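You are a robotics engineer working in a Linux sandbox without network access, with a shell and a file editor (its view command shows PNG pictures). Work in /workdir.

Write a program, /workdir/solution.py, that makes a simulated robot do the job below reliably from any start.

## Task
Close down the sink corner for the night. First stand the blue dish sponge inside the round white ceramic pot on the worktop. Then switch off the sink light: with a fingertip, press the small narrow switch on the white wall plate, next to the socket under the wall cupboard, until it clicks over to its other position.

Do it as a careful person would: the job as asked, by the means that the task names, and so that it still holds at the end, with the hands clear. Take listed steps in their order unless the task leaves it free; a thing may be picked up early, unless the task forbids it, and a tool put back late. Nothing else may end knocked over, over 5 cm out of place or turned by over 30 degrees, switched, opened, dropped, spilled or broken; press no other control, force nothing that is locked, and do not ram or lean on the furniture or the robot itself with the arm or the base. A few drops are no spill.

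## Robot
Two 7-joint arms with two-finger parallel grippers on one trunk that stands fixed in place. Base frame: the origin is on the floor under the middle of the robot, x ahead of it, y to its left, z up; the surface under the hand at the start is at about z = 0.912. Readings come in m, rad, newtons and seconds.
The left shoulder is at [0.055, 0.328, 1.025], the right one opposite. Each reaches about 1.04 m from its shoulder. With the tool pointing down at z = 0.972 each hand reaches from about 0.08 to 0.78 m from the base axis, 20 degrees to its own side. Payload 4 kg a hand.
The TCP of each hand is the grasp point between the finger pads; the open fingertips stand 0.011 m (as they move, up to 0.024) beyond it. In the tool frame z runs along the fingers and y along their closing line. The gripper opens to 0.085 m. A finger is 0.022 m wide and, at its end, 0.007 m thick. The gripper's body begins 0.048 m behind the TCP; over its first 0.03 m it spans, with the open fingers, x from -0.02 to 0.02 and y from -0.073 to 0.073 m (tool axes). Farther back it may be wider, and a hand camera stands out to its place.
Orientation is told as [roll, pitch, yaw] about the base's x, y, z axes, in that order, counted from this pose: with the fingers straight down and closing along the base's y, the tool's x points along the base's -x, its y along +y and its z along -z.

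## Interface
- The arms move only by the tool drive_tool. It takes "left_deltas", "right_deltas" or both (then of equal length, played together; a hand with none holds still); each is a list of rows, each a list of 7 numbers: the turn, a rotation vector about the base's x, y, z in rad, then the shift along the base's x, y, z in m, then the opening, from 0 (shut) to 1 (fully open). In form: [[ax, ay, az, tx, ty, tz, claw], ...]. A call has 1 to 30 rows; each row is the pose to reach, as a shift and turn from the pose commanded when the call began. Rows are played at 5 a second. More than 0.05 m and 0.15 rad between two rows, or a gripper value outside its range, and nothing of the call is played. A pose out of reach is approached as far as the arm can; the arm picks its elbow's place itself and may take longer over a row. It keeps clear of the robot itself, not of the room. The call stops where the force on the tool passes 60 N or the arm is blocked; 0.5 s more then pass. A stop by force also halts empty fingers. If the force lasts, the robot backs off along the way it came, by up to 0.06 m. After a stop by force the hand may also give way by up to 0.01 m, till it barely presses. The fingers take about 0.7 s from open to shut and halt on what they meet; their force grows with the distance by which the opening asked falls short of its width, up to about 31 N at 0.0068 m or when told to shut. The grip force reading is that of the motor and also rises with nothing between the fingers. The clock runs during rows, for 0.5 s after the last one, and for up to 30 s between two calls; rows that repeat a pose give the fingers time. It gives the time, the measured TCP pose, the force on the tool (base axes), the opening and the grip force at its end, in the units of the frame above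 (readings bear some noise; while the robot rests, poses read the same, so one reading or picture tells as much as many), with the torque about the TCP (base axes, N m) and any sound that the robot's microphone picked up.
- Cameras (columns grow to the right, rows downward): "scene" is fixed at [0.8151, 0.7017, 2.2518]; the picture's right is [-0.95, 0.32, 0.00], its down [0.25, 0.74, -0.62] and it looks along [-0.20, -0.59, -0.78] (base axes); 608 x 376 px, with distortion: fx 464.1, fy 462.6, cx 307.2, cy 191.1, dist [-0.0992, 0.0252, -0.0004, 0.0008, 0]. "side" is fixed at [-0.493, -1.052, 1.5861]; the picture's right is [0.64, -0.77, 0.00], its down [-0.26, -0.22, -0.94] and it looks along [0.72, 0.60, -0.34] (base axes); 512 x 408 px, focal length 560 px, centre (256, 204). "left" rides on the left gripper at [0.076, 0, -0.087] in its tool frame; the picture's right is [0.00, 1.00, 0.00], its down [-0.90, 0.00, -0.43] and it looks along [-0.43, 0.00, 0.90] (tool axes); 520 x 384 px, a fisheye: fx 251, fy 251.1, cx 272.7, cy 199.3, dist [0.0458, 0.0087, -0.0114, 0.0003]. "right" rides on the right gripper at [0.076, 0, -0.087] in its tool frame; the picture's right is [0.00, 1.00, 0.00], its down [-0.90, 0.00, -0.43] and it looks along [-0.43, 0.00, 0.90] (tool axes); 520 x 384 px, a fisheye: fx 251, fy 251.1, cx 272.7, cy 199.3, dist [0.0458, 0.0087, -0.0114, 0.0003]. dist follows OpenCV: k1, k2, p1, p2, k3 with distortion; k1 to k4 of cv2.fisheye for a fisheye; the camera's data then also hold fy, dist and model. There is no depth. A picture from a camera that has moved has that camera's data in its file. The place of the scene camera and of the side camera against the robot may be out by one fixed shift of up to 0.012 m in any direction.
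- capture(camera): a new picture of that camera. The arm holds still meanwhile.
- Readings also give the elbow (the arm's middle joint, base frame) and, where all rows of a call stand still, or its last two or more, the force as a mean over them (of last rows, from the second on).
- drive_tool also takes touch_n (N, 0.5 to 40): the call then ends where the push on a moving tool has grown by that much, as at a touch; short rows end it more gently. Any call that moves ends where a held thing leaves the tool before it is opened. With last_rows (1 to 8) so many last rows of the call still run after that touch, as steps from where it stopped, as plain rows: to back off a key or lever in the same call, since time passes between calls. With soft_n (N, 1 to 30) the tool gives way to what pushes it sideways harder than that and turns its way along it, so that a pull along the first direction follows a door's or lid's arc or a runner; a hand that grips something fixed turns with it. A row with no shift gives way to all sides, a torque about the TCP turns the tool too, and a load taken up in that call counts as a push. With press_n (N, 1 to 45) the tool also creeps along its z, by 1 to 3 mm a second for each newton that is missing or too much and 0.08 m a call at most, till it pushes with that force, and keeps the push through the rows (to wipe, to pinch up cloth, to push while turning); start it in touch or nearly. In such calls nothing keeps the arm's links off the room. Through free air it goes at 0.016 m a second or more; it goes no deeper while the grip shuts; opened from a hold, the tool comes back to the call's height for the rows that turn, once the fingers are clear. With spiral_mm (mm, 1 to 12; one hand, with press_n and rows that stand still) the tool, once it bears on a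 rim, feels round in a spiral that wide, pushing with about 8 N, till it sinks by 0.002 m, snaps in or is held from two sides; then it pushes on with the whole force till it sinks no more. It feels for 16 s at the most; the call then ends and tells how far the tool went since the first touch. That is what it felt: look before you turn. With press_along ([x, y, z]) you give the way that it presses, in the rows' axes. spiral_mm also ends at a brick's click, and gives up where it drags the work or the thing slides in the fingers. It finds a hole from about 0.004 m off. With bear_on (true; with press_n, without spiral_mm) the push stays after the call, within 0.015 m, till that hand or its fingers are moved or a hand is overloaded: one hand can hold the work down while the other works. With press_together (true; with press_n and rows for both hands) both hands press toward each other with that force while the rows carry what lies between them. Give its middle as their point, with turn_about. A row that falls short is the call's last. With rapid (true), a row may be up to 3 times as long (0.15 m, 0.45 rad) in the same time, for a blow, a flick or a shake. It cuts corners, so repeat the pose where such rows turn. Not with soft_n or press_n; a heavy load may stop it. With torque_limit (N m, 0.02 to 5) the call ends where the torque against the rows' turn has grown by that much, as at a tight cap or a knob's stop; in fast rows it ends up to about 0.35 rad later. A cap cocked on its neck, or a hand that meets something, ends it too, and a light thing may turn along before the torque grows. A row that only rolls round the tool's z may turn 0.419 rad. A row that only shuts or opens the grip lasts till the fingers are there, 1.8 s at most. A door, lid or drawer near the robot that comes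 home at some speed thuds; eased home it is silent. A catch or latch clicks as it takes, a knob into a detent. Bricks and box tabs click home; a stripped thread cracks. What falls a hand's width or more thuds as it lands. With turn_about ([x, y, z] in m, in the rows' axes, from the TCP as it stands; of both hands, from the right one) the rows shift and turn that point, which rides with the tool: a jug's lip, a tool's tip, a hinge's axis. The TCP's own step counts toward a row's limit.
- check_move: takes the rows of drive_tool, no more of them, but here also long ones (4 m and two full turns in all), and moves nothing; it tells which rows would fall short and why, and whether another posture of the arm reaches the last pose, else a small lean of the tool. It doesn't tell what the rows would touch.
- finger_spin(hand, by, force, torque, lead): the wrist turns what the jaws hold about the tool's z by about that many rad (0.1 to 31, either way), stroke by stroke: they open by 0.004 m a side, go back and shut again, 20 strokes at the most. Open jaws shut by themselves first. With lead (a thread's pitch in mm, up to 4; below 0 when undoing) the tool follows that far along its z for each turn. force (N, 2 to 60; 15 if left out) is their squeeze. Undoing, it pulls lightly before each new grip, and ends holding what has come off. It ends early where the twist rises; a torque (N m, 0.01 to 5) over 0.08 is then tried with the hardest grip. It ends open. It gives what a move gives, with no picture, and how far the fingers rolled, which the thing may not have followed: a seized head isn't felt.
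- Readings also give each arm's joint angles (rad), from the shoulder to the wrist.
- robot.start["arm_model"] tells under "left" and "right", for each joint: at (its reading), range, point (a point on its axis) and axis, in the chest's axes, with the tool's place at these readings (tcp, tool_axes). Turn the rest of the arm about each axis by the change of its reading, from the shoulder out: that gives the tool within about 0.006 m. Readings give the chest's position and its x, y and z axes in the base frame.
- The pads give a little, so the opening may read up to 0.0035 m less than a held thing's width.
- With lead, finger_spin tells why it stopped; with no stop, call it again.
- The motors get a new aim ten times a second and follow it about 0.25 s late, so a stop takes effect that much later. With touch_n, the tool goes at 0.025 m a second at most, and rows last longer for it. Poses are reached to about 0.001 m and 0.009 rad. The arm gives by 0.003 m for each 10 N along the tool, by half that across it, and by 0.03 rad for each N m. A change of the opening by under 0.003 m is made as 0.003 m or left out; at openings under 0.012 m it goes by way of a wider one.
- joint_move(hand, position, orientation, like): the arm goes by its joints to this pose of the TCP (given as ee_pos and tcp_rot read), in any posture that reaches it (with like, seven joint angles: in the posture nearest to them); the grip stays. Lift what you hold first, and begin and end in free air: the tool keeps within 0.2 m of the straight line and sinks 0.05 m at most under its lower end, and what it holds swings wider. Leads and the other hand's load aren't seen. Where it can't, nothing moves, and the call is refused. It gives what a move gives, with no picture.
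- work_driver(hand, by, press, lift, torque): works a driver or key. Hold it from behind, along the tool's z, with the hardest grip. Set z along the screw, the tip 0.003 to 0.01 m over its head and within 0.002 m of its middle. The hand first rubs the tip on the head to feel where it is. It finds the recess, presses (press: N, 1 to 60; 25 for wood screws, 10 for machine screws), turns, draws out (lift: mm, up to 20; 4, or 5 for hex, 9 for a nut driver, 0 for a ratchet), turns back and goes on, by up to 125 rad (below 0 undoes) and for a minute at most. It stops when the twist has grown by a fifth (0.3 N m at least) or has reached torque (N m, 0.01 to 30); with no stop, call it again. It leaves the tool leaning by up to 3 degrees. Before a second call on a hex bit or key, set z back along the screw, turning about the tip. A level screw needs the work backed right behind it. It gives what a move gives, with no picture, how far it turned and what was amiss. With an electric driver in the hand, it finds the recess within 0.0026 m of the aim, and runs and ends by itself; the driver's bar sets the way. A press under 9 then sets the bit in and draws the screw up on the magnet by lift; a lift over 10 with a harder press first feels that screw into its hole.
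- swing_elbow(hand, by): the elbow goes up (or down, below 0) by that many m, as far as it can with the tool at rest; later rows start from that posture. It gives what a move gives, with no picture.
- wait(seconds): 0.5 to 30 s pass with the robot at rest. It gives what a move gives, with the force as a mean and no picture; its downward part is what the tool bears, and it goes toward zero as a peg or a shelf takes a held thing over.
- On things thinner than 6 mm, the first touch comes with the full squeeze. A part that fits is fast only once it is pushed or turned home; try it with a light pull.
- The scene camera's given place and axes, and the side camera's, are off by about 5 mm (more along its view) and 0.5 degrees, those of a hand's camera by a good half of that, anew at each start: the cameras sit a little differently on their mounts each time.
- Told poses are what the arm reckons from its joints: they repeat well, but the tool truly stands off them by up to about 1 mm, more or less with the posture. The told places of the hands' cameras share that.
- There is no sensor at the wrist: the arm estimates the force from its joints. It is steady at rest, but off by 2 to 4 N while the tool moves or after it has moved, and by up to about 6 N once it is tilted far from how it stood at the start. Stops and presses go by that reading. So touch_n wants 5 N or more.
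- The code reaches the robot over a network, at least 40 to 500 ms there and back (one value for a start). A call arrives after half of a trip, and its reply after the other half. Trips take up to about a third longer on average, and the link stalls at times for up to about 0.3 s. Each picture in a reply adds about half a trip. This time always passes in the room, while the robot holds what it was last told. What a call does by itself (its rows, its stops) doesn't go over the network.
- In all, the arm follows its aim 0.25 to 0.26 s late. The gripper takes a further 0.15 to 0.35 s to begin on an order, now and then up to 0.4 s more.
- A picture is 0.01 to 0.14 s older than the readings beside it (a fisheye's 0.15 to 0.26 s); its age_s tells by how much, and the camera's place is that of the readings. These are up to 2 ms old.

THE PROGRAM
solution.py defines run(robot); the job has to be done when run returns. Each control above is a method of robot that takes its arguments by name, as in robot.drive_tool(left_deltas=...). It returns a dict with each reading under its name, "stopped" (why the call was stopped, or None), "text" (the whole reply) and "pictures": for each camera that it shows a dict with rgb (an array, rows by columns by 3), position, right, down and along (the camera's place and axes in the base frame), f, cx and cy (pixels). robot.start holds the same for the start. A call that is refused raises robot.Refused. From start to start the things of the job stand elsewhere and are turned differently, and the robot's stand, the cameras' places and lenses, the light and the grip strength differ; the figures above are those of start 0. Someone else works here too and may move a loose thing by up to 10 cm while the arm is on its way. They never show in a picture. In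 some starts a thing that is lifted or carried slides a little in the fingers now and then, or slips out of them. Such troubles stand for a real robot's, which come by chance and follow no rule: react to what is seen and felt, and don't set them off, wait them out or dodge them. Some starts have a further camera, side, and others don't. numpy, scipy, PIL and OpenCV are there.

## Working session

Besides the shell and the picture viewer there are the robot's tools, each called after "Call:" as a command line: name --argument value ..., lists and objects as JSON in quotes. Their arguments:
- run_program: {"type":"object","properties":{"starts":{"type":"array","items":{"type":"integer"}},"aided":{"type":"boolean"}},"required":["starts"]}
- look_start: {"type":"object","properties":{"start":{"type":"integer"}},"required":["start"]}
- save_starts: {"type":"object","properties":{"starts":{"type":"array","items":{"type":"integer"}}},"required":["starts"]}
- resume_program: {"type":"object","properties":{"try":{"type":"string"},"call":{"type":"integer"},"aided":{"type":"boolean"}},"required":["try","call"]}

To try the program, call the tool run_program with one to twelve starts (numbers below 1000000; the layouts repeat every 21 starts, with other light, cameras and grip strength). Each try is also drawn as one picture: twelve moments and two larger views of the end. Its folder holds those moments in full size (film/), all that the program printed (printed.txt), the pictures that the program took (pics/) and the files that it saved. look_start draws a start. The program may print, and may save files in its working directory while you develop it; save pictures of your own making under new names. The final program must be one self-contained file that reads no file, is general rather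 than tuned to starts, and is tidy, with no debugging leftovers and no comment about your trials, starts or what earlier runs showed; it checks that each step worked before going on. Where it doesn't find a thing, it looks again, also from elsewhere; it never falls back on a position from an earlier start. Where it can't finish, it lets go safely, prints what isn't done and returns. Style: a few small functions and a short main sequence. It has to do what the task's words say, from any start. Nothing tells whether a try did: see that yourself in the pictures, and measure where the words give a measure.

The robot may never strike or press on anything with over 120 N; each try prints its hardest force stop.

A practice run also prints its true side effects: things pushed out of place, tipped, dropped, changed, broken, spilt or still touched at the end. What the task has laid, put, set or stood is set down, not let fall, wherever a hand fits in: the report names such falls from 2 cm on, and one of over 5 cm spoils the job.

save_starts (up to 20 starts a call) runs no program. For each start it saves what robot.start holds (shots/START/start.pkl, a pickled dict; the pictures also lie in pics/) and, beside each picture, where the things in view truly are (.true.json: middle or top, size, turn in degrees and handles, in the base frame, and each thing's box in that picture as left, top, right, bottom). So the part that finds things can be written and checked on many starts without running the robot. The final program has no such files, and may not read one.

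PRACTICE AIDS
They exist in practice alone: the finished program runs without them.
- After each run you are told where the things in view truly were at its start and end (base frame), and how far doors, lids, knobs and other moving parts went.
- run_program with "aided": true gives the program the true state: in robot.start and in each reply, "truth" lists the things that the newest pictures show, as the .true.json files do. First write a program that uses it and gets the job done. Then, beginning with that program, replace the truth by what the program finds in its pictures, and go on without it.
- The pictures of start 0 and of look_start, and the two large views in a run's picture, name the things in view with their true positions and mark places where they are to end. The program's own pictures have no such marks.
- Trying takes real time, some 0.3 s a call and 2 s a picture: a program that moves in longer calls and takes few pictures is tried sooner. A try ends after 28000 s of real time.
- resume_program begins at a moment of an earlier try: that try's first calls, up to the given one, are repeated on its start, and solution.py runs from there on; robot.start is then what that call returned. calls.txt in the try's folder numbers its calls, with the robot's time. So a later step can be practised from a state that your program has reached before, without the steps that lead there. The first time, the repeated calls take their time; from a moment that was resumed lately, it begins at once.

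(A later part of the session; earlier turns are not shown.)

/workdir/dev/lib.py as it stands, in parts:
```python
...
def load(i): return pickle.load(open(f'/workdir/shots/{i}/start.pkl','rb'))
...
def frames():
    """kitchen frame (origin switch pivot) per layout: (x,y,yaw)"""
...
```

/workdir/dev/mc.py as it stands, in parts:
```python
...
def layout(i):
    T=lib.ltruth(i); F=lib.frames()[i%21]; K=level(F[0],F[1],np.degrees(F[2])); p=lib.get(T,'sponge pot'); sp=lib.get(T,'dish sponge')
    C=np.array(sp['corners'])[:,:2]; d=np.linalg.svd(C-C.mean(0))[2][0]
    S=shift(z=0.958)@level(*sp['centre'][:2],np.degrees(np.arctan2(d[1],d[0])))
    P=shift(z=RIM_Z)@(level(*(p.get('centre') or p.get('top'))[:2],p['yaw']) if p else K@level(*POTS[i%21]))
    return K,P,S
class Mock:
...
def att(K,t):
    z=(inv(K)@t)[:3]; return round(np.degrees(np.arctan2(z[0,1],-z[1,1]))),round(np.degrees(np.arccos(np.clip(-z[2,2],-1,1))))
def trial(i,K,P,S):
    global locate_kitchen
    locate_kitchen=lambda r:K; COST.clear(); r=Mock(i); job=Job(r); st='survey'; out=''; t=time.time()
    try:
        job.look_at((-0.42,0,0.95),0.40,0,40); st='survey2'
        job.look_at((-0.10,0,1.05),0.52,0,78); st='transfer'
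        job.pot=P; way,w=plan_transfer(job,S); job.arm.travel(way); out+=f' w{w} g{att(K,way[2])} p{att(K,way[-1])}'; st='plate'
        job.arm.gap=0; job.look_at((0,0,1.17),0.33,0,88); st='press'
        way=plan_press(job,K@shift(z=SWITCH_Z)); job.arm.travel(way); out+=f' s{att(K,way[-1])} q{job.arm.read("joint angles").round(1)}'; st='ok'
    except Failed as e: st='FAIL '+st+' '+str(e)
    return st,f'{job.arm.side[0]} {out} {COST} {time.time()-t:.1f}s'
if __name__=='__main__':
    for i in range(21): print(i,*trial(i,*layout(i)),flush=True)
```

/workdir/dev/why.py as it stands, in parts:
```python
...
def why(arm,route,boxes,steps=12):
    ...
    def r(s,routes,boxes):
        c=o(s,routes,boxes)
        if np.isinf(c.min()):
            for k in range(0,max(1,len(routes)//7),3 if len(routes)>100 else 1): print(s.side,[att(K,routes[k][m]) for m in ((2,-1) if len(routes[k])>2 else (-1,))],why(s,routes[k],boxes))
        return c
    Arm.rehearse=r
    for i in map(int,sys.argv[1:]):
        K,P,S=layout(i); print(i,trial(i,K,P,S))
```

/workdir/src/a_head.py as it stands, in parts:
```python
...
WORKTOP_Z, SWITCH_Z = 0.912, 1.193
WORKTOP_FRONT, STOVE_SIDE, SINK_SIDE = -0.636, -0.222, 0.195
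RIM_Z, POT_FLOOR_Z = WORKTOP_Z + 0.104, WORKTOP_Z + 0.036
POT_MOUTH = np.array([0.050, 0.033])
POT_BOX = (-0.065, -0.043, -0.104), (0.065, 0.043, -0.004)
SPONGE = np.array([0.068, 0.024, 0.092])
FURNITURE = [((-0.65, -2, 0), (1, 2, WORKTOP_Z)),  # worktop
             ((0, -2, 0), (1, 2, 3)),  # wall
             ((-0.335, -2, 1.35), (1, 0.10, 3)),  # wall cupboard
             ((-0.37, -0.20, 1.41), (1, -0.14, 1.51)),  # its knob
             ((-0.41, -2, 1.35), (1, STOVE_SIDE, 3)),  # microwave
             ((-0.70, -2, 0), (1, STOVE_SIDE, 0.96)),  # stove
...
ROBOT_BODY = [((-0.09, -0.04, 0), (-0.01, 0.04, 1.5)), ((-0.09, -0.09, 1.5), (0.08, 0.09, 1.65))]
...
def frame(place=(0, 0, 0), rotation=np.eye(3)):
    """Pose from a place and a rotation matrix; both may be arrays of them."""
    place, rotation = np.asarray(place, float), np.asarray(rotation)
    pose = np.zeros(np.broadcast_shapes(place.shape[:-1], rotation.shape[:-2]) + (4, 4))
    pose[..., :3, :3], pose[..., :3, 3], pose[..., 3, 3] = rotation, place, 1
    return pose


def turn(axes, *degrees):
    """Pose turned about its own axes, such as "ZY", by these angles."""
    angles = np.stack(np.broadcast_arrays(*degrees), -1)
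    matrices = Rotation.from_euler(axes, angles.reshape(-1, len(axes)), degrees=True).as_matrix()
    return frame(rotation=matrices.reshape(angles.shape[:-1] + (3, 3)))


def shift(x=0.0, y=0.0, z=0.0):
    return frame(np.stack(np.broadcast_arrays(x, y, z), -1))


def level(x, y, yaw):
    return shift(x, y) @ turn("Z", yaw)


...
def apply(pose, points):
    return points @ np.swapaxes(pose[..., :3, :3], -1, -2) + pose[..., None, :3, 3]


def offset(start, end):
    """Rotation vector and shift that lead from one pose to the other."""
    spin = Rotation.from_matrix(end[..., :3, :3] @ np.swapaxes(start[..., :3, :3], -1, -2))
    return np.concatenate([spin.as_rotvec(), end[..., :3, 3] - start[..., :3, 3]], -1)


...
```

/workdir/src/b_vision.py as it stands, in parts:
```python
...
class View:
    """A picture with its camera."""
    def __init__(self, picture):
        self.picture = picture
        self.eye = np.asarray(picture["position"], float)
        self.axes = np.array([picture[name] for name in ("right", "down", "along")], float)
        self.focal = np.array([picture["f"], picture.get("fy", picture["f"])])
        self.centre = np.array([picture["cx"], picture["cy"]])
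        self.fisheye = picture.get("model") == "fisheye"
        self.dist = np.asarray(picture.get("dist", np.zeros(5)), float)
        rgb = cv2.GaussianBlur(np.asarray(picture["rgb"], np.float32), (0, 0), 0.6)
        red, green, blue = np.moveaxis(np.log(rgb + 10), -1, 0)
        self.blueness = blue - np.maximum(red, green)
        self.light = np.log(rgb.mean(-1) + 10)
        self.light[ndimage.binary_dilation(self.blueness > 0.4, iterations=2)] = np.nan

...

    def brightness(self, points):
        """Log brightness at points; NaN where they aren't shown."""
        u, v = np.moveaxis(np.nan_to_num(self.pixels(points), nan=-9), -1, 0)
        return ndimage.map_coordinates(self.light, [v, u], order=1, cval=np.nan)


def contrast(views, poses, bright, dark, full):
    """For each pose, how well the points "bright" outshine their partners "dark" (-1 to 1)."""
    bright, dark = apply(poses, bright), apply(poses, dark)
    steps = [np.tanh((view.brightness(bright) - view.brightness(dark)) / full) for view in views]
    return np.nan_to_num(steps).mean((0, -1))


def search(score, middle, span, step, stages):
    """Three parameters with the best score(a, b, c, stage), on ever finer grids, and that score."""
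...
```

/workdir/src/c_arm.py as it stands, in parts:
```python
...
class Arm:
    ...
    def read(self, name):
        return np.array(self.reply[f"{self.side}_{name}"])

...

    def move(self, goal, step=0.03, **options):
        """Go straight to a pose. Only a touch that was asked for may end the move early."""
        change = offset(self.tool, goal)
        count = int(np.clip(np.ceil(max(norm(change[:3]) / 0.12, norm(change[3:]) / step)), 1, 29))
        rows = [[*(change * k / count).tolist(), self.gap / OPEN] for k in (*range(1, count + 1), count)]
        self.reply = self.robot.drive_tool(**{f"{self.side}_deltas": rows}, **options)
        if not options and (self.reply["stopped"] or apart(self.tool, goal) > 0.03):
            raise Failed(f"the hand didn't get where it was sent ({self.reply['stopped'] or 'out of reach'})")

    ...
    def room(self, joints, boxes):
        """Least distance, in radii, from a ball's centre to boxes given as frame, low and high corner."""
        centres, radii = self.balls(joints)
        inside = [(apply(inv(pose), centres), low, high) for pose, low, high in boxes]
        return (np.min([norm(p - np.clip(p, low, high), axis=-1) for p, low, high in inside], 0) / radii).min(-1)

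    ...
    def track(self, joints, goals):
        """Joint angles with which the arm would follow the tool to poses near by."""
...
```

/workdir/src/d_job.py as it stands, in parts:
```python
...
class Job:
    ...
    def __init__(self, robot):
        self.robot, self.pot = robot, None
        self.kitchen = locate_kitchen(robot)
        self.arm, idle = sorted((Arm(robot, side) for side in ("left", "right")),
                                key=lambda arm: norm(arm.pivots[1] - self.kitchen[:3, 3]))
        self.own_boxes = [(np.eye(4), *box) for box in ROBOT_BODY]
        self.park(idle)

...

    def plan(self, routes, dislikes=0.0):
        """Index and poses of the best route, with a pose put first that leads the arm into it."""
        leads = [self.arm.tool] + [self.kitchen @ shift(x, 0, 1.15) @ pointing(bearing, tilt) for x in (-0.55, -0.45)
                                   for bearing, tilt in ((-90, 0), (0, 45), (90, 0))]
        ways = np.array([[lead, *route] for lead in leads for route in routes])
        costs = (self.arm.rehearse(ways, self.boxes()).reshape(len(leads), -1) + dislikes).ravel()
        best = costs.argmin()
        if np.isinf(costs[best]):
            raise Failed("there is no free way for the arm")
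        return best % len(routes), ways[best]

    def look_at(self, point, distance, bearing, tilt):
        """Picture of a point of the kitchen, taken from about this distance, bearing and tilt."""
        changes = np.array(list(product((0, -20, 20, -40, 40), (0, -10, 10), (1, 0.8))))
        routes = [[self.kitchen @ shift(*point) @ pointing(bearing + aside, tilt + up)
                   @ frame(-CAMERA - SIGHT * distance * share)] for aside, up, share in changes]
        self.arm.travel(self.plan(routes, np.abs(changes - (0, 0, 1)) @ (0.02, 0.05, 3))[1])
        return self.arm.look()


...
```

View /workdir/runs/006_start6/film.png

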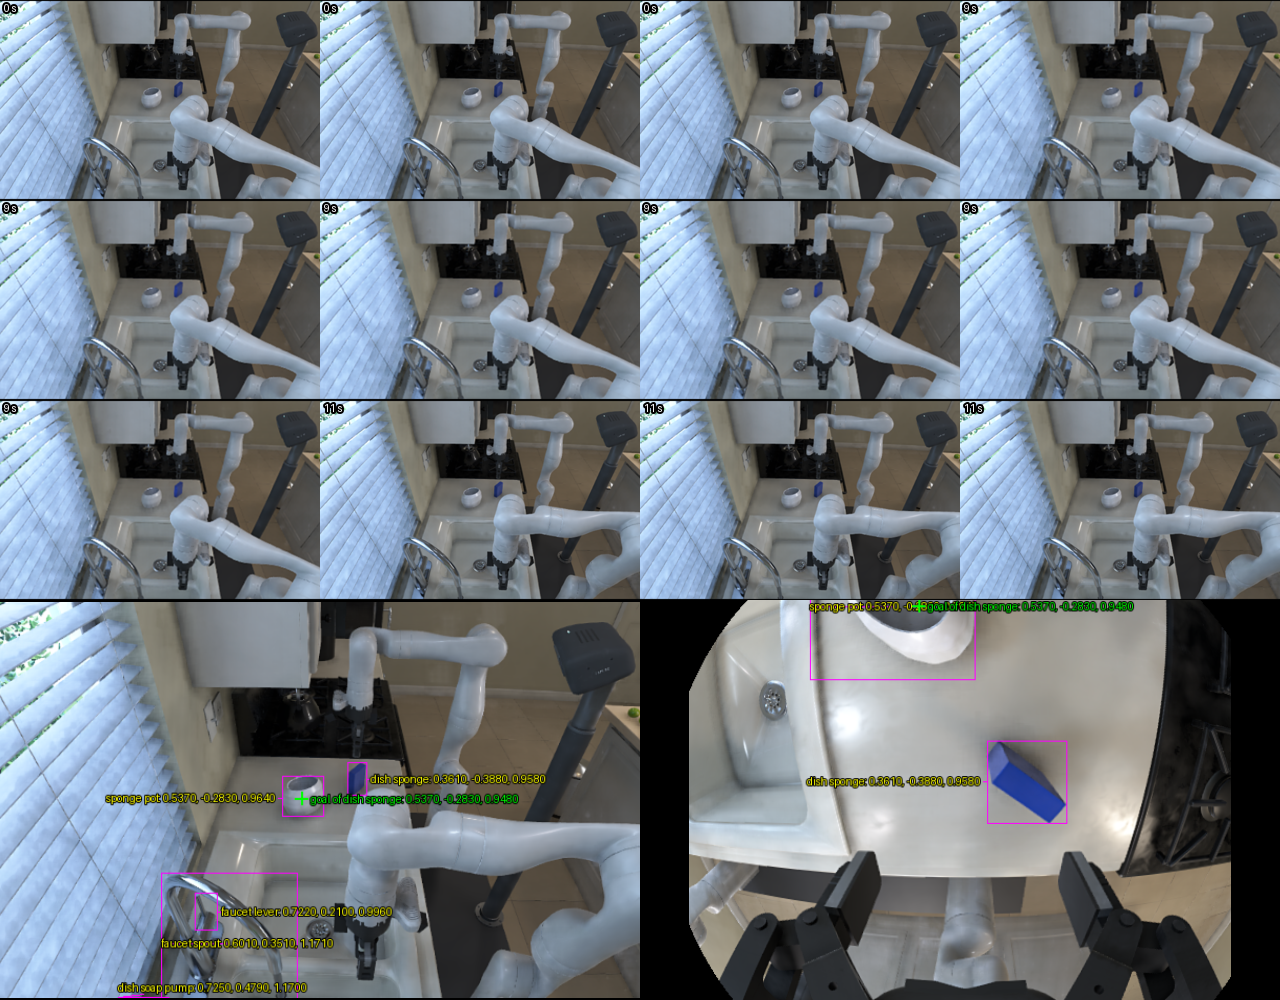

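```bash
cd /workdir; cat > dev/ed.py <<'E'
def sub(f,a,b):
    s=open(f).read(); assert a in s,(f,a); open(f,'w').write(s.replace(a,b))
def cut(f,a,b,new=''):
    s=open(f).read(); i=s.index(a); j=s.index(b,i) if b else len(s); open(f,'w').write(s[:i]+new+s[j:])
E
python - <<'E'
import sys; sys.path.insert(0,'dev')
from ed import *
cut('src/d_job.py','        self.own_boxes = [(np','    def plan(','''        if abs((inv(self.kitchen) @ idle.tool)[1, 3]) < 0.75:
            idle.unwind(80 * np.sign(idle.pivots[1, 1]))
        self.arm.unwind(0)

    def boxes(self):
        boxes = [(np.eye(4), *box) for box in ROBOT_BODY] + [(self.kitchen, *box) for box in FURNITURE]
        return boxes if self.pot is None else [*boxes, (self.pot, *POT_BOX)]

''')
sub('src/d_job.py','''        changes = np.array(list(product((0, -20''','''        x, y, _ = point - apply(inv(self.kitchen), self.arm.pivots)[1]
        bearing += np.degrees(np.arctan2(y, x)) / 2
        changes = np.array(list(product((0, -20''')
sub('src/c_arm.py','''    def move(self''','''    def unwind(self, bearing):
        """Put the joints in the middle of their ranges, with the hand hanging at this bearing from the shoulder."""
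        x, y, _ = (frame(self.pivots[1]) @ turn("Z", bearing) @ shift(0.29))[:3, 3]
        self.reply = self.robot.joint_move(hand=self.side, position=[x, y, 1.15], like=[0, 0, 0, 1.6, 0, 1.6, 0],
                                           orientation=[0, 0, np.radians(bearing % 360 - 180)])

    def move(self''')
sub('dev/mc.py','''COST=[]''','''    def joint_move(s,hand,position,like,orientation):
        a=s.m[hand]; a.reply=s.rep; g=frame(position,Rotation.from_euler('xyz',orientation).as_matrix()@np.diag([-1,1,-1])); q=np.array([like],float)
        for _ in range(20): q=a.track(q,g[None])
        Q=np.linspace(a.read('joint angles'),q[0],20); s.jroom=getattr(s,'jroom',[])+[round(float(a.room(Q,[(s.K,*b) for b in FURNITURE]).min()),1)]
        s.rep=dict(s.rep); s.rep.update({hand+'_joint angles':q[0],hand+'_ee_pos':position,hand+'_tcp_rot':orientation}); return s.rep
COST=[]''')
sub('dev/mc.py',"r=Mock(i); job","r=Mock(i); r.K=K; job")
sub('dev/mc.py',"{out} {COST}","{r.jroom} {out} {COST}")
cut('dev/mc.py',"if __name__",None,'''def rand(seed):
    g=np.random.default_rng(seed); i=seed%21; K=layout(i)[0]
    while 1:
        p=g.uniform((-0.56,-0.16,-90),(-0.08,0.13,90)); s=g.uniform((-0.61,-0.19,-90),(-0.33,0.12,90))
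        if norm(p[:2]-s[:2])>0.125: return i,K,shift(z=RIM_Z)@K@level(*p),shift(z=0.958)@K@level(*s),p.round(2),s.round(2)
if __name__=='__main__':
    if len(sys.argv)==1:
        for i in range(21): print(i,*trial(i,*layout(i)),flush=True)
    else:
        for seed in range(int(sys.argv[1]),int(sys.argv[2])):
            *a,p,s=rand(seed); print(seed,a[0],p,s,*trial(*a),flush=True)
''')
E
export OMP_NUM_THREADS=1; (timeout 500 python dev/mc.py 0 126 > dev/mc1.txt &  timeout 500 python dev/mc.py; timeout 400 python dev/mc.py 126 230 > dev/mc2.txt; wait); cat dev/mc[12].txt | wc -l; grep -h FAIL dev/mc[12].txt
```

```text
0 ok r [2.7]  w0.024 g(-90, 70) p(-73, 70) s(-15, 92) q[-0.3  0.5 -0.3  1.7  2.7  0.8 -2.7] [(0.1, 196), (0.1, 105), (0.4, 130), (0.1, 101), (0.1, 31)] 2.9s
1 ok l [3.3, 5.2]  w0.024 g(-56, 30) p(0, 30) s(0, 100) q[ 0.3  0.9 -0.1  1.1  2.7  0.7 -2.6] [(0.1, 210), (0.1, 156), (1.0, 35), (0.3, 104), (0.2, 37)] 2.6s
2 ok r [3.3]  w0.024 g(9, 30) p(-66, 30) s(0, 92) q[ 2.2 -0.8  2.2  1.6  0.3 -0.5  0.4] [(0.1, 195), (0.1, 116), (1.1, 133), (0.2, 106), (0.2, 58)] 2.9s
3 ok r [4.3]  w0.024 g(-94, 30) p(10, 30) s(0, 92) q[ 2.3 -1.1  1.8  1.3 -0.1 -0.3  1.2] [(0.1, 204), (0.1, 149), (0.8, 148), (0.3, 123), (0.1, 77)] 3.3s
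4 ok r [4.1]  w0.068 g(55, 60) p(34, 60) s(0, 92) q[ 2.2 -1.   2.   1.4  0.1 -0.4  0.8] [(0.1, 200), (0.1, 146), (0.7, 79), (0.1, 104), (0.1, 64)] 3.0s
5 ok l [4.6, 6.1]  w0.024 g(-3, 60) p(15, 60) s(0, 100) q[ 0.4  1.2 -0.5  0.4  2.4  0.6 -1.9] [(0.1, 150), (0.1, 105), (0.4, 36), (0.1, 82), (0.2, 24)] 1.9s
6 ok r [1.1, 2.0]  w0.024 g(54, 45) p(34, 45) s(0, 92) q[ 2.3 -0.7  2.   1.9 -0.2 -0.8  0.8] [(0.1, 200), (0.1, 89), (0.5, 84), (0.1, 92), (0.1, 76)] 3.1s
7 ok r [2.6]  w0.068 g(10, 70) p(5, 70) s(0, 92) q[ 1.9 -0.9  1.9  1.7  0.3 -0.4  0.5] [(0.1, 187), (0.1, 136), (0.7, 56), (0.0, 139), (0.3, 64)] 3.0s
8 ok r [4.5, 4.6]  w0.024 g(-12, 30) p(-19, 30) s(0, 92) q[ 2.6 -0.9  2.3  1.3 -0.  -0.5  0.6] [(0.0, 207), (0.1, 150), (0.8, 115), (0.3, 107), (0.1, 57)] 3.1s
9 ok l [4.7, 6.3]  w0.024 g(-47, 45) p(-83, 45) s(-15, 100) q[ 0.3  1.2 -0.   0.5 -0.3 -0.3  0.3] [(0.1, 150), (0.1, 99), (0.5, 74), (0.1, 16), (0.2, 6)] 2.0s
10 ok r [5.5]  w0.024 g(-73, 30) p(-62, 30) s(0, 92) q[ 2.6 -0.9  2.4  1.1  0.1 -0.4  0.5] [(0.0, 207), (0.1, 158), (0.7, 141), (0.1, 113), (0.1, 49)] 2.8s
11 ok r [5.9, 3.0]  w0.024 g(-39, 45) p(-12, 45) s(0, 100) q[ 0.4  1.1 -0.5  0.7  2.4  0.9 -2. ] [(0.1, 150), (0.1, 81), (0.7, 56), (0.1, 56), (0.2, 28)] 2.4s
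12 ok r [3.0, 3.0]  w0.024 g(71, 60) p(21, 60) s(0, 92) q[ 2.4 -0.8  2.1  1.7 -0.1 -0.7  0.7] [(0.1, 202), (0.1, 101), (0.5, 94), (0.1, 108), (0.3, 61)] 2.8s
13 ok r [6.2, 2.7]  w0.024 g(-72, 60) p(27, 60) s(0, 100) q[ 0.2  1.2 -0.6  0.5  2.6  0.6 -2.1] [(0.1, 150), (0.1, 101), (4.0, 3), (0.7, 54), (0.2, 20)] 2.1s
14 ok r [2.9, 3.7]  w0.024 g(63, 60) p(-38, 60) s(0, 92) q[-0.2  0.7 -0.5  1.5 -0.1 -0.6  0.4] [(0.0, 204), (0.1, 110), (1.4, 16), (0.1, 45), (0.1, 25)] 3.0s
15 ok r [4.9]  w0.024 g(-107, 45) p(-64, 45) s(0, 92) q[ 2.4 -1.2  1.7  1.2  2.8  0.3 -1.5] [(0.1, 208), (0.1, 160), (0.7, 125), (0.1, 96), (0.8, 30)] 2.8s
16 ok r [4.0, 2.1]  w0.024 g(41, 45) p(-14, 45) s(0, 92) q[ 0.6  0.7  0.1  1.3  2.3  0.6 -2.5] [(0.1, 197), (0.1, 71), (1.2, 26), (0.1, 105), (0.3, 52)] 2.2s
17 ok l [3.5, 5.2]  w0.024 g(-12, 30) p(13, 30) s(0, 92) q[-0.   1.  -0.8  1.1  2.6  0.7 -2. ] [(0.1, 210), (0.1, 158), (0.8, 58), (0.2, 104), (0.2, 45)] 2.6s
18 ok l [3.9, 6.1]  w0.068 g(-132, 70) p(24, 70) s(0, 100) q[ 0.5  1.1  0.1  0.7 -0.9 -0.5  0.8] [(0.1, 180), (0.1, 119), (1.5, 6), (0.0, 71), (0.1, 42)] 2.1s
19 ok l [4.0, 5.8]  w0.024 g(33, 15) p(-26, 15) s(0, 92) q[-2.5 -1.1 -2.1  0.9 -0.1 -0.1 -0.7] [(0.1, 210), (0.1, 179), (0.8, 76), (0.3, 88), (0.1, 59)] 2.4s
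20 ok r [2.4]  w0.068 g(7, 60) p(-5, 60) s(0, 92) q[ 1.9 -1.   1.8  1.7 -0.  -0.5  0.9] [(0.1, 184), (0.1, 127), (2.4, 27), (0.1, 89), (0.6, 74)] 3.2s
230
0 0 [-2.500e-01 -8.000e-02 -8.262e+01] [-6.10e-01  6.00e-02  7.43e+01] FAIL transfer there is no free way for the arm r [2.7]  [(0.1, 196), (0.1, 105), (inf, 0)] 2.5s
31 10 [-0.13 -0.14 31.09] [-4.800e-01  2.000e-02 -8.286e+01] FAIL transfer there is no free way for the arm r [5.5]  [(0.0, 207), (0.1, 158), (inf, 0)] 2.4s
32 11 [-1.000e-01  3.000e-02  5.942e+01] [-0.48 -0.09  7.66] FAIL transfer there is no free way for the arm r [5.9, 3.0]  [(0.1, 150), (0.1, 81), (inf, 0)] 1.7s
79 16 [-0.12 -0.14 76.15] [ -0.6   -0.16 -67.37] FAIL transfer there is no free way for the arm r [4.0, 2.1]  [(0.1, 197), (0.1, 71), (inf, 0)] 1.8s
118 13 [ -0.11   0.11 -40.04] [-5.50e-01 -3.00e-02 -8.34e+01] FAIL transfer there is no free way for the arm r [6.2, 2.7]  [(0.1, 150), (0.1, 101), (inf, 0)] 1.6s
122 17 [ -0.16  -0.11 -22.03] [-0.55  0.06  0.98] FAIL transfer there is no free way for the arm l [3.5, 5.2]  [(0.1, 210), (0.1, 158), (inf, 0)] 2.4s
133 7 [-9.000e-02 -1.000e-02 -2.505e+01] [ -0.45  -0.   -47.17] FAIL transfer there is no free way for the arm r [2.6]  [(0.1, 187), (0.1, 136), (inf, 0)] 2.4s
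159 12 [-1.700e-01  1.000e-02 -2.503e+01] [ -0.53   0.12 -21.04] FAIL transfer there is no free way for the arm r [3.0, 3.0]  [(0.1, 202), (0.1, 101), (inf, 0)] 2.4s
201 12 [-0.08 -0.   -2.1 ] [-0.44  0.02  3.55] FAIL transfer there is no free way for the arm r [3.0, 3.0]  [(0.1, 202), (0.1, 101), (inf, 0)] 2.1s
205 16 [-0.12 -0.09 58.16] [-5.600e-01 -6.000e-02 -6.566e+01] FAIL transfer there is no free way for the arm r [4.0, 2.1]  [(0.1, 197), (0.1, 71), (inf, 0)] 1.6s
206 17 [-1.500e-01 -5.000e-02  8.947e+01] [ -0.52   0.09 -70.75] FAIL transfer there is no free way for the arm l [3.5, 5.2]  [(0.1, 210), (0.1, 158), (inf, 0)] 2.4s
221 11 [ -0.08  -0.03 -27.29] [-0.52 -0.11 29.14] FAIL transfer there is no free way for the arm r [5.9, 3.0]  [(0.1, 150), (0.1, 81), (inf, 0)] 1.6s
```

```bash
cd /workdir; python - <<'E'
import sys; sys.path.insert(0,'dev')
from ed import *
cut('dev/why.py',"            for k in range(0,max",None,'''            for k in range(0,max(1,len(routes)//7),3 if len(routes)>100 else 1):
                A=[att(K,routes[k][m]) for m in ((2,-1) if len(routes[k])>2 else (-1,))]
                if A[-1][1] in(60,70) and abs(A[-1][0])<70: print(s.side,A,why(s,routes[k],boxes))
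        return c
    Arm.rehearse=r
    for seed in map(int,sys.argv[1:]):
        i,K,P,S,p,s=rand(seed); print(seed,i,p,s,trial(i,K,P,S)[0])
''')
E
python dev/why.py 159 201 133 122 31 32 118 221 206
```

```text
right [(-21, 60), (-25, 60)] leg1.5 miss q[ 0.04 -0.88  0.22  2.53 -0.18  0.27  0.34]
right [(-21, 70), (-25, 70)] leg1.3 miss q[ 0.38 -0.94  0.63  2.53 -0.04  0.15  0.55]
right [(69, 60), (65, 60)] leg4.10 ball14 box[-0.35 -0.54  0.  ] q[ 1.9 -1.2  1.4  1.   0.3  1.5  1.2]
right [(69, 70), (65, 70)] leg4.9 ball15 box[-0.35 -0.54  0.  ] q[ 1.8 -1.3  1.3  1.2  0.3  1.4  1.2]
right [(159, 60), (-25, 60)] leg1.9 miss q[ 2.31 -1.3   1.26  1.19  0.22  2.04  1.44]
right [(159, 70), (-25, 70)] leg1.7 ball6 box[-0.35 -0.54  0.  ] q[ 2.  -1.4  1.2  1.4  0.1  1.8  1.3]
right [(-111, 60), (65, 60)] leg1.2 miss q[-0.07 -0.66  0.16  2.53 -0.28 -0.06  0.3 ]
right [(-111, 70), (65, 70)] leg1.2 miss q[-0.07 -0.65  0.13  2.53 -0.3  -0.16  0.34]
159 12 [-1.700e-01  1.000e-02 -2.503e+01] [ -0.53   0.12 -21.04] FAIL transfer there is no free way for the arm
right [(4, 60), (-2, 60)] leg1.11 miss q[ 0.19 -0.73  0.32  2.53 -0.12  0.27  0.38]
right [(4, 70), (-2, 70)] leg1.6 miss q[ 0.55 -0.95  0.82  2.53  0.03  0.14  0.63]
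right [(-176, 60), (-2, 60)] leg1.6 ball5 box[-0.35 -0.54  0.  ] q[ 2.1 -1.3  1.2  1.   0.2  2.   1.5]
right [(-176, 70), (-2, 70)] leg1.5 ball6 box[-0.35 -0.54  0.  ] q[ 2.  -1.4  1.2  1.2  0.2  1.9  1.3]
201 12 [-0.08 -0.   -2.1 ] [-0.44  0.02  3.55] FAIL transfer there is no free way for the arm
right [(-47, 60), (-25, 60)] leg1.3 miss q[-0.19 -0.79  0.39  2.53 -0.03  0.11  0.29]
right [(-47, 70), (-25, 70)] leg1.1 miss q[-0.01 -0.88  0.53  2.53  0.03  0.08  0.38]
right [(43, 60), (65, 60)] leg4.8 miss q[ 2.16 -1.23  1.49  0.03  0.51  2.04  1.54]
right [(43, 70), (65, 70)] leg4.7 ball15 box[-0.35 -0.54  0.  ] q[ 1.9 -1.3  1.3  0.4  0.4  1.9  1.3]
right [(133, 60), (-25, 60)] leg1.8 miss q[ 1.85 -1.31  1.26  0.68  0.33  2.04  1.53]
right [(133, 70), (-25, 70)] leg1.8 ball16 box[-0.35 -0.54  0.  ] q[ 1.9 -1.4  1.3  0.6  0.3  2.   1.5]
right [(-137, 60), (65, 60)] leg1.0 miss q[-0.12 -0.8   0.41  2.53 -0.03  0.02  0.3 ]
right [(-137, 70), (65, 70)] leg1.0 miss q[-0.12 -0.8   0.4   2.53 -0.03 -0.    0.31]
133 7 [-9.000e-02 -1.000e-02 -2.505e+01] [ -0.45  -0.   -47.17] FAIL transfer there is no free way for the arm
left [(1, 60), (-22, 60)] leg2.4 miss q[-0.53 -0.6  -0.91  2.53  0.22  0.02 -0.77]
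left [(1, 70), (-22, 70)] leg1.7 miss q[-0.5  -0.71 -0.81  2.53  0.21 -0.11 -0.72]
left [(91, 60), (68, 60)] leg1.1 ball1 box[-0.09 -0.04  0.  ] q[-0.9 -0.8 -1.1  2.2  0.   0.1 -0.8]
left [(91, 70), (68, 70)] leg1.1 ball1 box[-0.09 -0.04  0.  ] q[-0.9 -0.8 -1.1  2.2  0.   0.  -0.8]
left [(-179, 60), (-22, 60)] leg1.7 miss q[-0.17  0.71  0.07  1.1   2.22 -2.04 -0.82]
left [(-179, 70), (-22, 70)] leg1.7 miss q[-0.22  0.8  -0.    1.07  2.19 -2.04 -0.9 ]
left [(-89, 60), (68, 60)] leg4.4 miss q[ 0.83  0.06  0.33  2.04  1.54  0.06 -1.6 ]
left [(-89, 70), (68, 70)] leg4.4 miss q[ 0.86  0.09  0.35  2.23 -0.04 -0.38  0.21]
122 17 [ -0.16  -0.11 -22.03] [-0.55  0.06  0.98] FAIL transfer there is no free way for the arm
right [(-83, 60), (31, 60)] leg4.10 ball9 box[-0.35 -0.54  0.  ] q[-1.   0.7 -0.4  1.1 -0.8  1.   1.5]
right [(-83, 70), (31, 70)] leg4.10 ball9 box[-0.35 -0.54  0.  ] q[-1.3  1.4 -1.9  1.2  0.9  0.8  0.6]
right [(7, 60), (-59, 60)] leg4.3 miss q[ 0.87  0.05  0.99  2.11 -1.25 -0.08  1.13]
right [(7, 70), (-59, 70)] leg1.8 miss q[ 0.8  -0.63  1.    2.53  0.05 -0.23  0.51]
right [(97, 60), (31, 60)] leg1.11 miss q[ 2.14 -1.3   1.33  0.71  0.41  2.04  1.44]
right [(97, 70), (31, 70)] leg1.11 miss q[ 2.14 -1.41  1.27  0.68  0.37  2.04  1.41]
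right [(-173, 60), (-59, 60)] leg1.7 miss q[ 0.29  0.87 -0.05  0.78 -2.13 -2.04  1.  ]
right [(-173, 70), (-59, 70)] leg1.7 miss q[ 0.32  0.96  0.03  0.73 -2.09 -2.04  1.11]
31 10 [-0.13 -0.14 31.09] [-4.800e-01  2.000e-02 -8.286e+01] FAIL transfer there is no free way for the arm
right [(8, 60), (59, 60)] leg4.10 ball5 box[-0.41 -2.    1.35] q[-0.1  0.6 -0.2  1.3  2.2 -0.7 -1.7]
right [(8, 70), (59, 70)] leg4.8 miss q[-0.67  0.75 -1.2   1.73  3.05  0.03 -2.33]
right [(98, 60), (-31, 60)] leg1.2 miss q[ 0.38 -0.14 -0.12  2.32  3.05  0.33 -3.05]
right [(98, 70), (-31, 70)] leg1.2 miss q[ 0.32 -0.12 -0.16  2.37  3.05  0.44 -3.05]
right [(-172, 60), (59, 60)] leg1.1 miss q[ 0.55 -0.09  0.14  2.33  3.05  0.43 -3.05]
right [(-172, 70), (59, 70)] leg1.1 miss q[ 0.55 -0.09  0.17  2.35  3.05  0.45 -3.05]
right [(-82, 60), (-31, 60)] leg1.6 miss q[ 0.8   0.75 -0.67  1.2   1.4   2.04 -2.18]
right [(-82, 70), (-31, 70)] leg1.6 miss q[ 0.85  0.8  -0.6   1.21  1.44  2.04 -2.18]
32 11 [-1.000e-01  3.000e-02  5.942e+01] [-0.48 -0.09  7.66] FAIL transfer there is no free way for the arm
right [(-83, 60), (-40, 60)] leg1.9 miss q[ 0.83  0.83 -0.42  0.95  1.18  2.04 -2.16]
right [(-83, 70), (-40, 70)] leg1.8 miss q[ 0.84  0.82 -0.44  1.14  1.3   2.04 -2.2 ]
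right [(7, 60), (50, 60)] leg5.8 miss q[ 0.17  1.23 -0.01  0.03  2.45 -1.14 -2.38]
right [(7, 70), (50, 70)] leg4.4 miss q[-0.4   0.3  -0.8   2.05  3.05  0.34 -2.92]
right [(97, 60), (-40, 60)] leg1.1 miss q[ 0.33 -0.07  0.05  2.28  3.05  0.38 -3.05]
right [(97, 70), (-40, 70)] leg1.1 miss q[ 0.24 -0.06 -0.02  2.31  3.05  0.43 -3.05]
right [(-173, 60), (50, 60)] leg1.0 miss q[ 0.36 -0.04  0.03  2.29  3.05  0.44 -3.05]
right [(-173, 70), (50, 70)] leg1.0 miss q[ 0.38 -0.04  0.06  2.29  3.05  0.45 -3.05]
118 13 [ -0.11   0.11 -40.04] [-5.50e-01 -3.00e-02 -8.34e+01] FAIL transfer there is no free way for the arm
right [(29, 60), (-27, 60)] leg2.0 miss q[ 0.08 -0.35 -0.54  2.43  1.62  0.07 -1.87]
right [(29, 70), (-27, 70)] leg1.9 miss q[ 0.2  -0.24 -0.63  2.53  2.3   0.53 -2.68]
right [(119, 60), (63, 60)] leg1.2 miss q[ 0.86 -0.17  0.4   2.35  3.05  0.34 -3.05]
right [(119, 70), (63, 70)] leg1.2 miss q[ 0.77 -0.16  0.35  2.4   3.05  0.43 -3.05]
right [(-151, 60), (-27, 60)] leg1.3 miss q[ 0.74  0.69 -0.67  1.36  1.46  2.04 -2.26]
right [(-151, 70), (-27, 70)] leg1.3 miss q[ 0.77  0.72 -0.62  1.35  1.47  2.04 -2.21]
right [(-61, 60), (63, 60)] leg1.8 miss q[ 0.83  0.7  -0.68  1.29  1.27  2.04 -2.27]
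right [(-61, 70), (63, 70)] leg1.7 miss q[ 0.86  0.71 -0.68  1.43  1.37  2.04 -2.3 ]
221 11 [ -0.08  -0.03 -27.29] [-0.52 -0.11 29.14] FAIL transfer there is no free way for the arm
left [(19, 60), (-1, 60)] leg2.4 ball1 box[-0.09 -0.04  0.  ] q[-0.9 -0.8 -1.2  2.3  0.   0.3 -0.9]
left [(19, 70), (-1, 70)] leg1.11 ball3 box[-0.09 -0.04  0.  ] q[-0.8 -1.  -1.1  2.4 -0.   0.3 -0.9]
left [(-161, 60), (-1, 60)] leg1.8 miss q[-0.22  0.8   0.06  0.91  2.24 -2.04 -0.9 ]
left [(-161, 70), (-1, 70)] leg1.7 miss q[-0.28  0.74  0.09  1.18  2.1  -2.04 -0.91]
206 17 [-1.500e-01 -5.000e-02  8.947e+01] [ -0.52   0.09 -70.75] FAIL transfer there is no free way for the arm
```

```bash
cd /workdir; python - <<'E'
import sys; sys.path.insert(0,'dev')
from ed import *
f='src/b_vision.py'
sub(f,"self.light = np.log(rgb.mean(-1) + 10)","self.light = np.log(rgb[..., 2] + 30)")
cut(f,'def contrast(',None,'''def search(views, edges, place, span, step, widths, full):
    """Pose place(a, b, c) at which the edges show best, and how well each of them shows (NaN if hidden).

    Each edge is a point and the direction to its darker side. The grid gets finer with each of the widths.
    """
    def contrast(grid, width):
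        bright, dark = (apply(place(*grid.T), edges[:, :3] + way * width * edges[:, 3:]) for way in (-1, 1))
        return np.hstack([np.tanh((view.brightness(bright) - view.brightness(dark)) / full) for view in views])

    best, span, step = np.zeros(3), np.array(span), np.array(step)
    for width in widths:
        grid = best + step * np.array(list(product(*(range(-round(n), round(n) + 1) for n in span / step))))
        scores = [np.nansum(contrast(part, width), 1) for part in np.array_split(grid, len(grid) // 4000 + 1)]
        best, span, step = grid[np.concatenate(scores).argmax()], step * 2, step / 3
    return place(*best), contrast(best[None], widths[-1])[0]


def line(start, end, darker, count):
    return np.c_[np.linspace(start, end, count), np.tile(darker, (count, 1))]


def find_kitchen(views):
    """Kitchen frame, from the edges of the worktop, or None."""
    corner = WORKTOP_FRONT, STOVE_SIDE, WORKTOP_Z
    edges = np.r_[line(corner, (-0.02, STOVE_SIDE, WORKTOP_Z), (0, -1, 0), 24),
                  line(corner, (WORKTOP_FRONT, 1.0, WORKTOP_Z), (-1, 0, 0), 40)]
    kitchen, shown = search(views, edges, lambda x, y, yaw: level(0.95 + x, y, yaw),
                            (0.3, 0.9, 15), (0.025, 0.025, 2.5), (0.025, 0.012, 0.008), 0.4)
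    DEBUG.append(np.nansum(shown))
    return kitchen if np.nansum(shown) > 25 else None


def find_pot(view, around, span):
    """Pose of the pot's mouth, a dark oval in a bright rim, within span of the pose around, or None."""
    ring = turn("Z", np.arange(0, 360, 10))[:, :3, 0]
    edges = np.c_[ring * np.append(POT_MOUTH, 0), -ring]
    pot, shown = search([view], edges, lambda x, y, yaw: around @ level(x, y, yaw),
                        (*span, 90), (0.005, 0.005, 15), (0.004, 0.003, 0.002), 0.15)
    DEBUG.append(shown)
    return pot if np.nansum(shown) > 0.6 * len(shown) else None


def find_plate(view, kitchen):
    """Pose of the middle of the switch plate, from its outline and that of the socket beside it, or None."""
    sides = [line((0, y + half_y * (a + 0.8 * b), half_z * (b + 0.8 * a)),
                  (0, y + half_y * (a - 0.8 * b), half_z * (b - 0.8 * a)), (0, a, b), 6)
             for y, half_y, half_z in ((0, 0.034, 0.058), (-0.081, 0.043, 0.043))
             for a, b in ((1, 0), (-1, 0), (0, 1), (0, -1))]
    plate, shown = search([view], np.vstack(sides), lambda x, y, z: kitchen @ shift(x, y, SWITCH_Z + z),
                          (0.04, 0.08, 0.04), (0.01, 0.004, 0.004), (0.004, 0.002, 0.0012), 0.15)
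    DEBUG.append(shown)
    return plate if np.nansum(shown) > 0.4 * len(shown) else None


def blue_outline(view, kitchen):
    """Rays to the outline of the largest deep blue patch over the worktop, or None."""
    seeds = ndimage.binary_opening(view.blueness > 0.5)
    labels, count = ndimage.label(seeds)
    for index in np.argsort(-np.bincount(labels[seeds], minlength=count + 1))[:min(count, 8)]:
        core = labels == index
        ray = view.rays(np.argwhere(core).mean(0)[None, ::-1])[0]
        x, y, _ = apply(inv(kitchen), view.meets(ray, WORKTOP_Z + 0.05))[0]
        if core.sum() > 40 and ray[2] < 0 and -0.8 < x < 0.2 and -0.5 < y < 0.5:
            patch = ndimage.binary_propagation(core, mask=view.blueness > 0.3)
            outline = patch & ~ndimage.binary_erosion(patch)
            return view.rays(np.argwhere(outline)[:, ::-1].astype(float))
    return None


def outline_errors(view, rays, sponge):
    """By how much the sponge at this pose would stick out of the seen outline, in 24 directions."""
    axis = rays.mean(0) / norm(rays.mean(0))
    around = turn("Z", np.arange(0, 360, 15))[:, :2, 0] @ np.linalg.svd(axis[None])[2][1:]
    corners = apply(sponge, np.array(list(product((-0.5, 0.5), repeat=3))) * SPONGE) - view.eye
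    model, seen = (((points / (points @ axis)[:, None]) @ around.T).max(0) for points in (corners, rays))
    return (model - seen) * norm(sponge[:3, 3] - view.eye)


def find_sponge(view, kitchen):
    """Pose of the sponge, standing or lying on the worktop, that fills its outline, or None."""
    rays, fits = blue_outline(view, kitchen), []
    if rays is None:
        return None
    for rest, yaw in product(turn("XY", (0, 90, 0), (0, 0, 90)), range(5, 180, 45)):
        rest = shift(z=WORKTOP_Z + np.abs(rest[2, :3]) @ SPONGE / 2) @ rest
        x, y, _ = view.meets(rays.mean(0), rest[2, 3])
        fit = least_squares(lambda p: outline_errors(view, rays, level(*p) @ rest), (x, y, yaw), x_scale=(1, 1, 1500))
        fits.append((np.sqrt(np.mean(fit.fun ** 2)), level(*fit.x) @ rest))
    misfit, sponge = min(fits, key=lambda fit: fit[0])
    DEBUG.append([round(1000 * float(min(f[0] for f in fits[k:k + 4])), 1) for k in (0, 4, 8)])
    return sponge if misfit < 0.003 else None


''')
sub(f,'''    def brightness(''','''    def meets(self, ray, z):
        """Where a ray reaches this height."""
        return self.eye + ray * (z - self.eye[2]) / ray[2]

    def brightness(''')
sub('src/a_head.py',"POT_MOUTH = np.array([0.050, 0.033])","POT_MOUTH = np.array([0.049, 0.032])")
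E
cat > dev/t1.py <<'E'
import sys,time; sys.path.insert(0,'/workdir/dev')
import lib, numpy as np
DEBUG=[]
exec(open('/workdir/src/a_head.py').read()+open('/workdir/src/b_vision.py').read())
for i in range(40):
    s=lib.load(i); F=lib.frames()[i%21]; Kt=level(F[0],F[1],np.degrees(F[2])); out=''
    for cams in (('scene','left','right'),tuple(s['pictures'])):
        t=time.time(); K=find_kitchen([View(s['pictures'][c]) for c in cams])
        if K is None: out+=f' none {DEBUG[-1]}'; continue
        e=offset(Kt@shift(-0.33),K@shift(-0.33)); out+=f' | {len(cams)} {(e[3:5]*1000).round()} {np.degrees(e[2]):.1f} q{DEBUG[-1]:.0f} {time.time()-t:.1f}s'
    print(i,out)
E
python dev/t1.py
```

```text
0  | 3 [ -5. -12.] -0.3 q80 1.0s | 4 [ -2. -14.] -0.0 q98 1.3s
1  | 3 [-18.   3.] 0.8 q68 0.9s | 4 [2. 5.] 0.8 q77 1.3s
2  | 3 [  4. -18.] 0.0 q73 1.0s | 4 [ -1. -19.] -0.3 q86 1.2s
3  | 3 [ -4. -17.] -0.4 q76 0.9s | 4 [ -1. -16.] -0.1 q87 1.3s
4  | 3 [-7. -9.] -0.3 q102 1.0s | 4 [ -5. -10.] 0.3 q105 1.3s
5  | 3 [ -2. -21.] -0.2 q49 0.9s | 4 [ -2. -19.] -0.5 q86 1.3s
6  | 3 [-0. -4.] -0.3 q72 1.0s | 4 [-0. -2.] -0.0 q93 1.3s
7  | 3 [-1. -6.] -0.3 q72 0.9s | 4 [ 7. -5.] -0.0 q94 1.3s
8  | 3 [ 2. -2.] -0.1 q81 1.0s | 4 [4. 0.] -0.1 q104 1.3s
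9  | 3 [ -2. -14.] -0.1 q56 0.9s | 4 [23. -3.] -7.3 q58 1.3s
10  | 3 [  0. -23.] 0.7 q72 1.0s | 4 [  0. -23.] 0.7 q80 1.3s
11  | 3 [-13. -33.] 0.9 q61 0.9s | 4 [-15. -34.] 0.0 q94 1.3s
12  | 3 [-3.  8.] -0.4 q84 1.0s | 4 [-3.  8.] -0.4 q98 1.3s
13  | 3 [ 3. -4.] 0.3 q89 0.9s | 4 [ 3. -4.] 0.3 q119 1.3s
14  | 3 [ 4. -4.] -0.3 q82 1.0s | 4 [ 5. -0.] 0.0 q104 1.2s
15  | 3 [-11.  -4.] -1.0 q99 0.9s | 4 [-5.  3.] 0.1 q119 1.3s
16  | 3 [  4. -12.] 0.1 q78 1.1s | 4 [  2. -12.] 0.1 q91 1.3s
17  | 3 [-1. -1.] 0.6 q72 0.9s | 4 [-4. -5.] 0.4 q84 1.3s
18  | 3 [ -7. -14.] -0.3 q69 1.0s | 4 [ -5. -15.] 0.8 q71 1.3s
19  | 3 [-11. -16.] -3.6 q46 0.9s | 4 [ -6. -24.] -1.1 q78 1.3s
20  | 3 [  9. -37.] 0.9 q67 1.0s | 4 [ 4. -2.] 0.0 q90 1.3s
21  | 3 [ 3. -7.] 0.2 q83 0.9s | 4 [ 6. -4.] 0.2 q95 1.3s
22  | 3 [-12. -14.] 0.2 q68 1.0s | 4 [-18.  -6.] -1.2 q89 1.4s
23  | 3 [  7. -23.] 0.3 q70 0.9s | 4 [4. 8.] 0.3 q89 1.4s
24  | 3 [-1. -2.] -0.1 q94 1.0s | 4 [-1. -0.] -0.4 q119 1.4s
25  | 3 [-10. -47.] -0.0 q82 1.0s | 4 [-2. 10.] 0.3 q93 1.4s
26  | 3 [-2. -6.] 0.0 q73 1.1s | 4 [-10. -15.] -0.2 q85 1.4s
27  | 3 [  5. -17.] -0.3 q60 1.0s | 4 [  5. -17.] -0.3 q71 1.4s
28  | 3 [ -7. -34.] -0.9 q54 1.0s | 4 [ -1. -40.] -0.3 q56 1.3s
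29  | 3 [-1. -1.] -0.3 q91 1.0s | 4 [-1.  2.] -0.3 q122 1.4s
30  | 3 [1. 1.] 1.0 q72 1.1s | 4 [-18.   0.] -1.2 q89 1.3s
31  | 3 [ -2. -13.] 0.4 q75 0.9s | 4 [ -2. -15.] 0.7 q96 1.4s
32  | 3 [-10.   7.] -0.3 q65 1.0s | 4 [-7.  4.] -0.3 q83 1.3s
33  | 3 [ -3. -19.] -0.1 q85 0.9s | 4 [ -3. -16.] -0.1 q90 1.3s
34  | 3 [-8. -5.] -0.5 q76 1.0s | 4 [-3.  1.] 0.3 q91 1.3s
35  | 3 [ -1. -11.] -0.5 q75 1.0s | 4 [ 7. -9.] 0.0 q94 1.4s
36  | 3 [-8.  1.] -0.4 q97 1.0s | 4 [-8.  1.] -0.4 q98 1.3s
37  | 3 [  5. -17.] 0.9 q84 0.9s | 4 [-7. -9.] -0.5 q101 1.3s
38  | 3 [-4. -5.] -0.5 q69 1.0s | 4 [ -4. -12.] -1.3 q84 1.3s
39  | 3 [  4. -10.] -0.0 q61 1.0s | 4 [-15. -19.] -2.8 q74 1.3s
```

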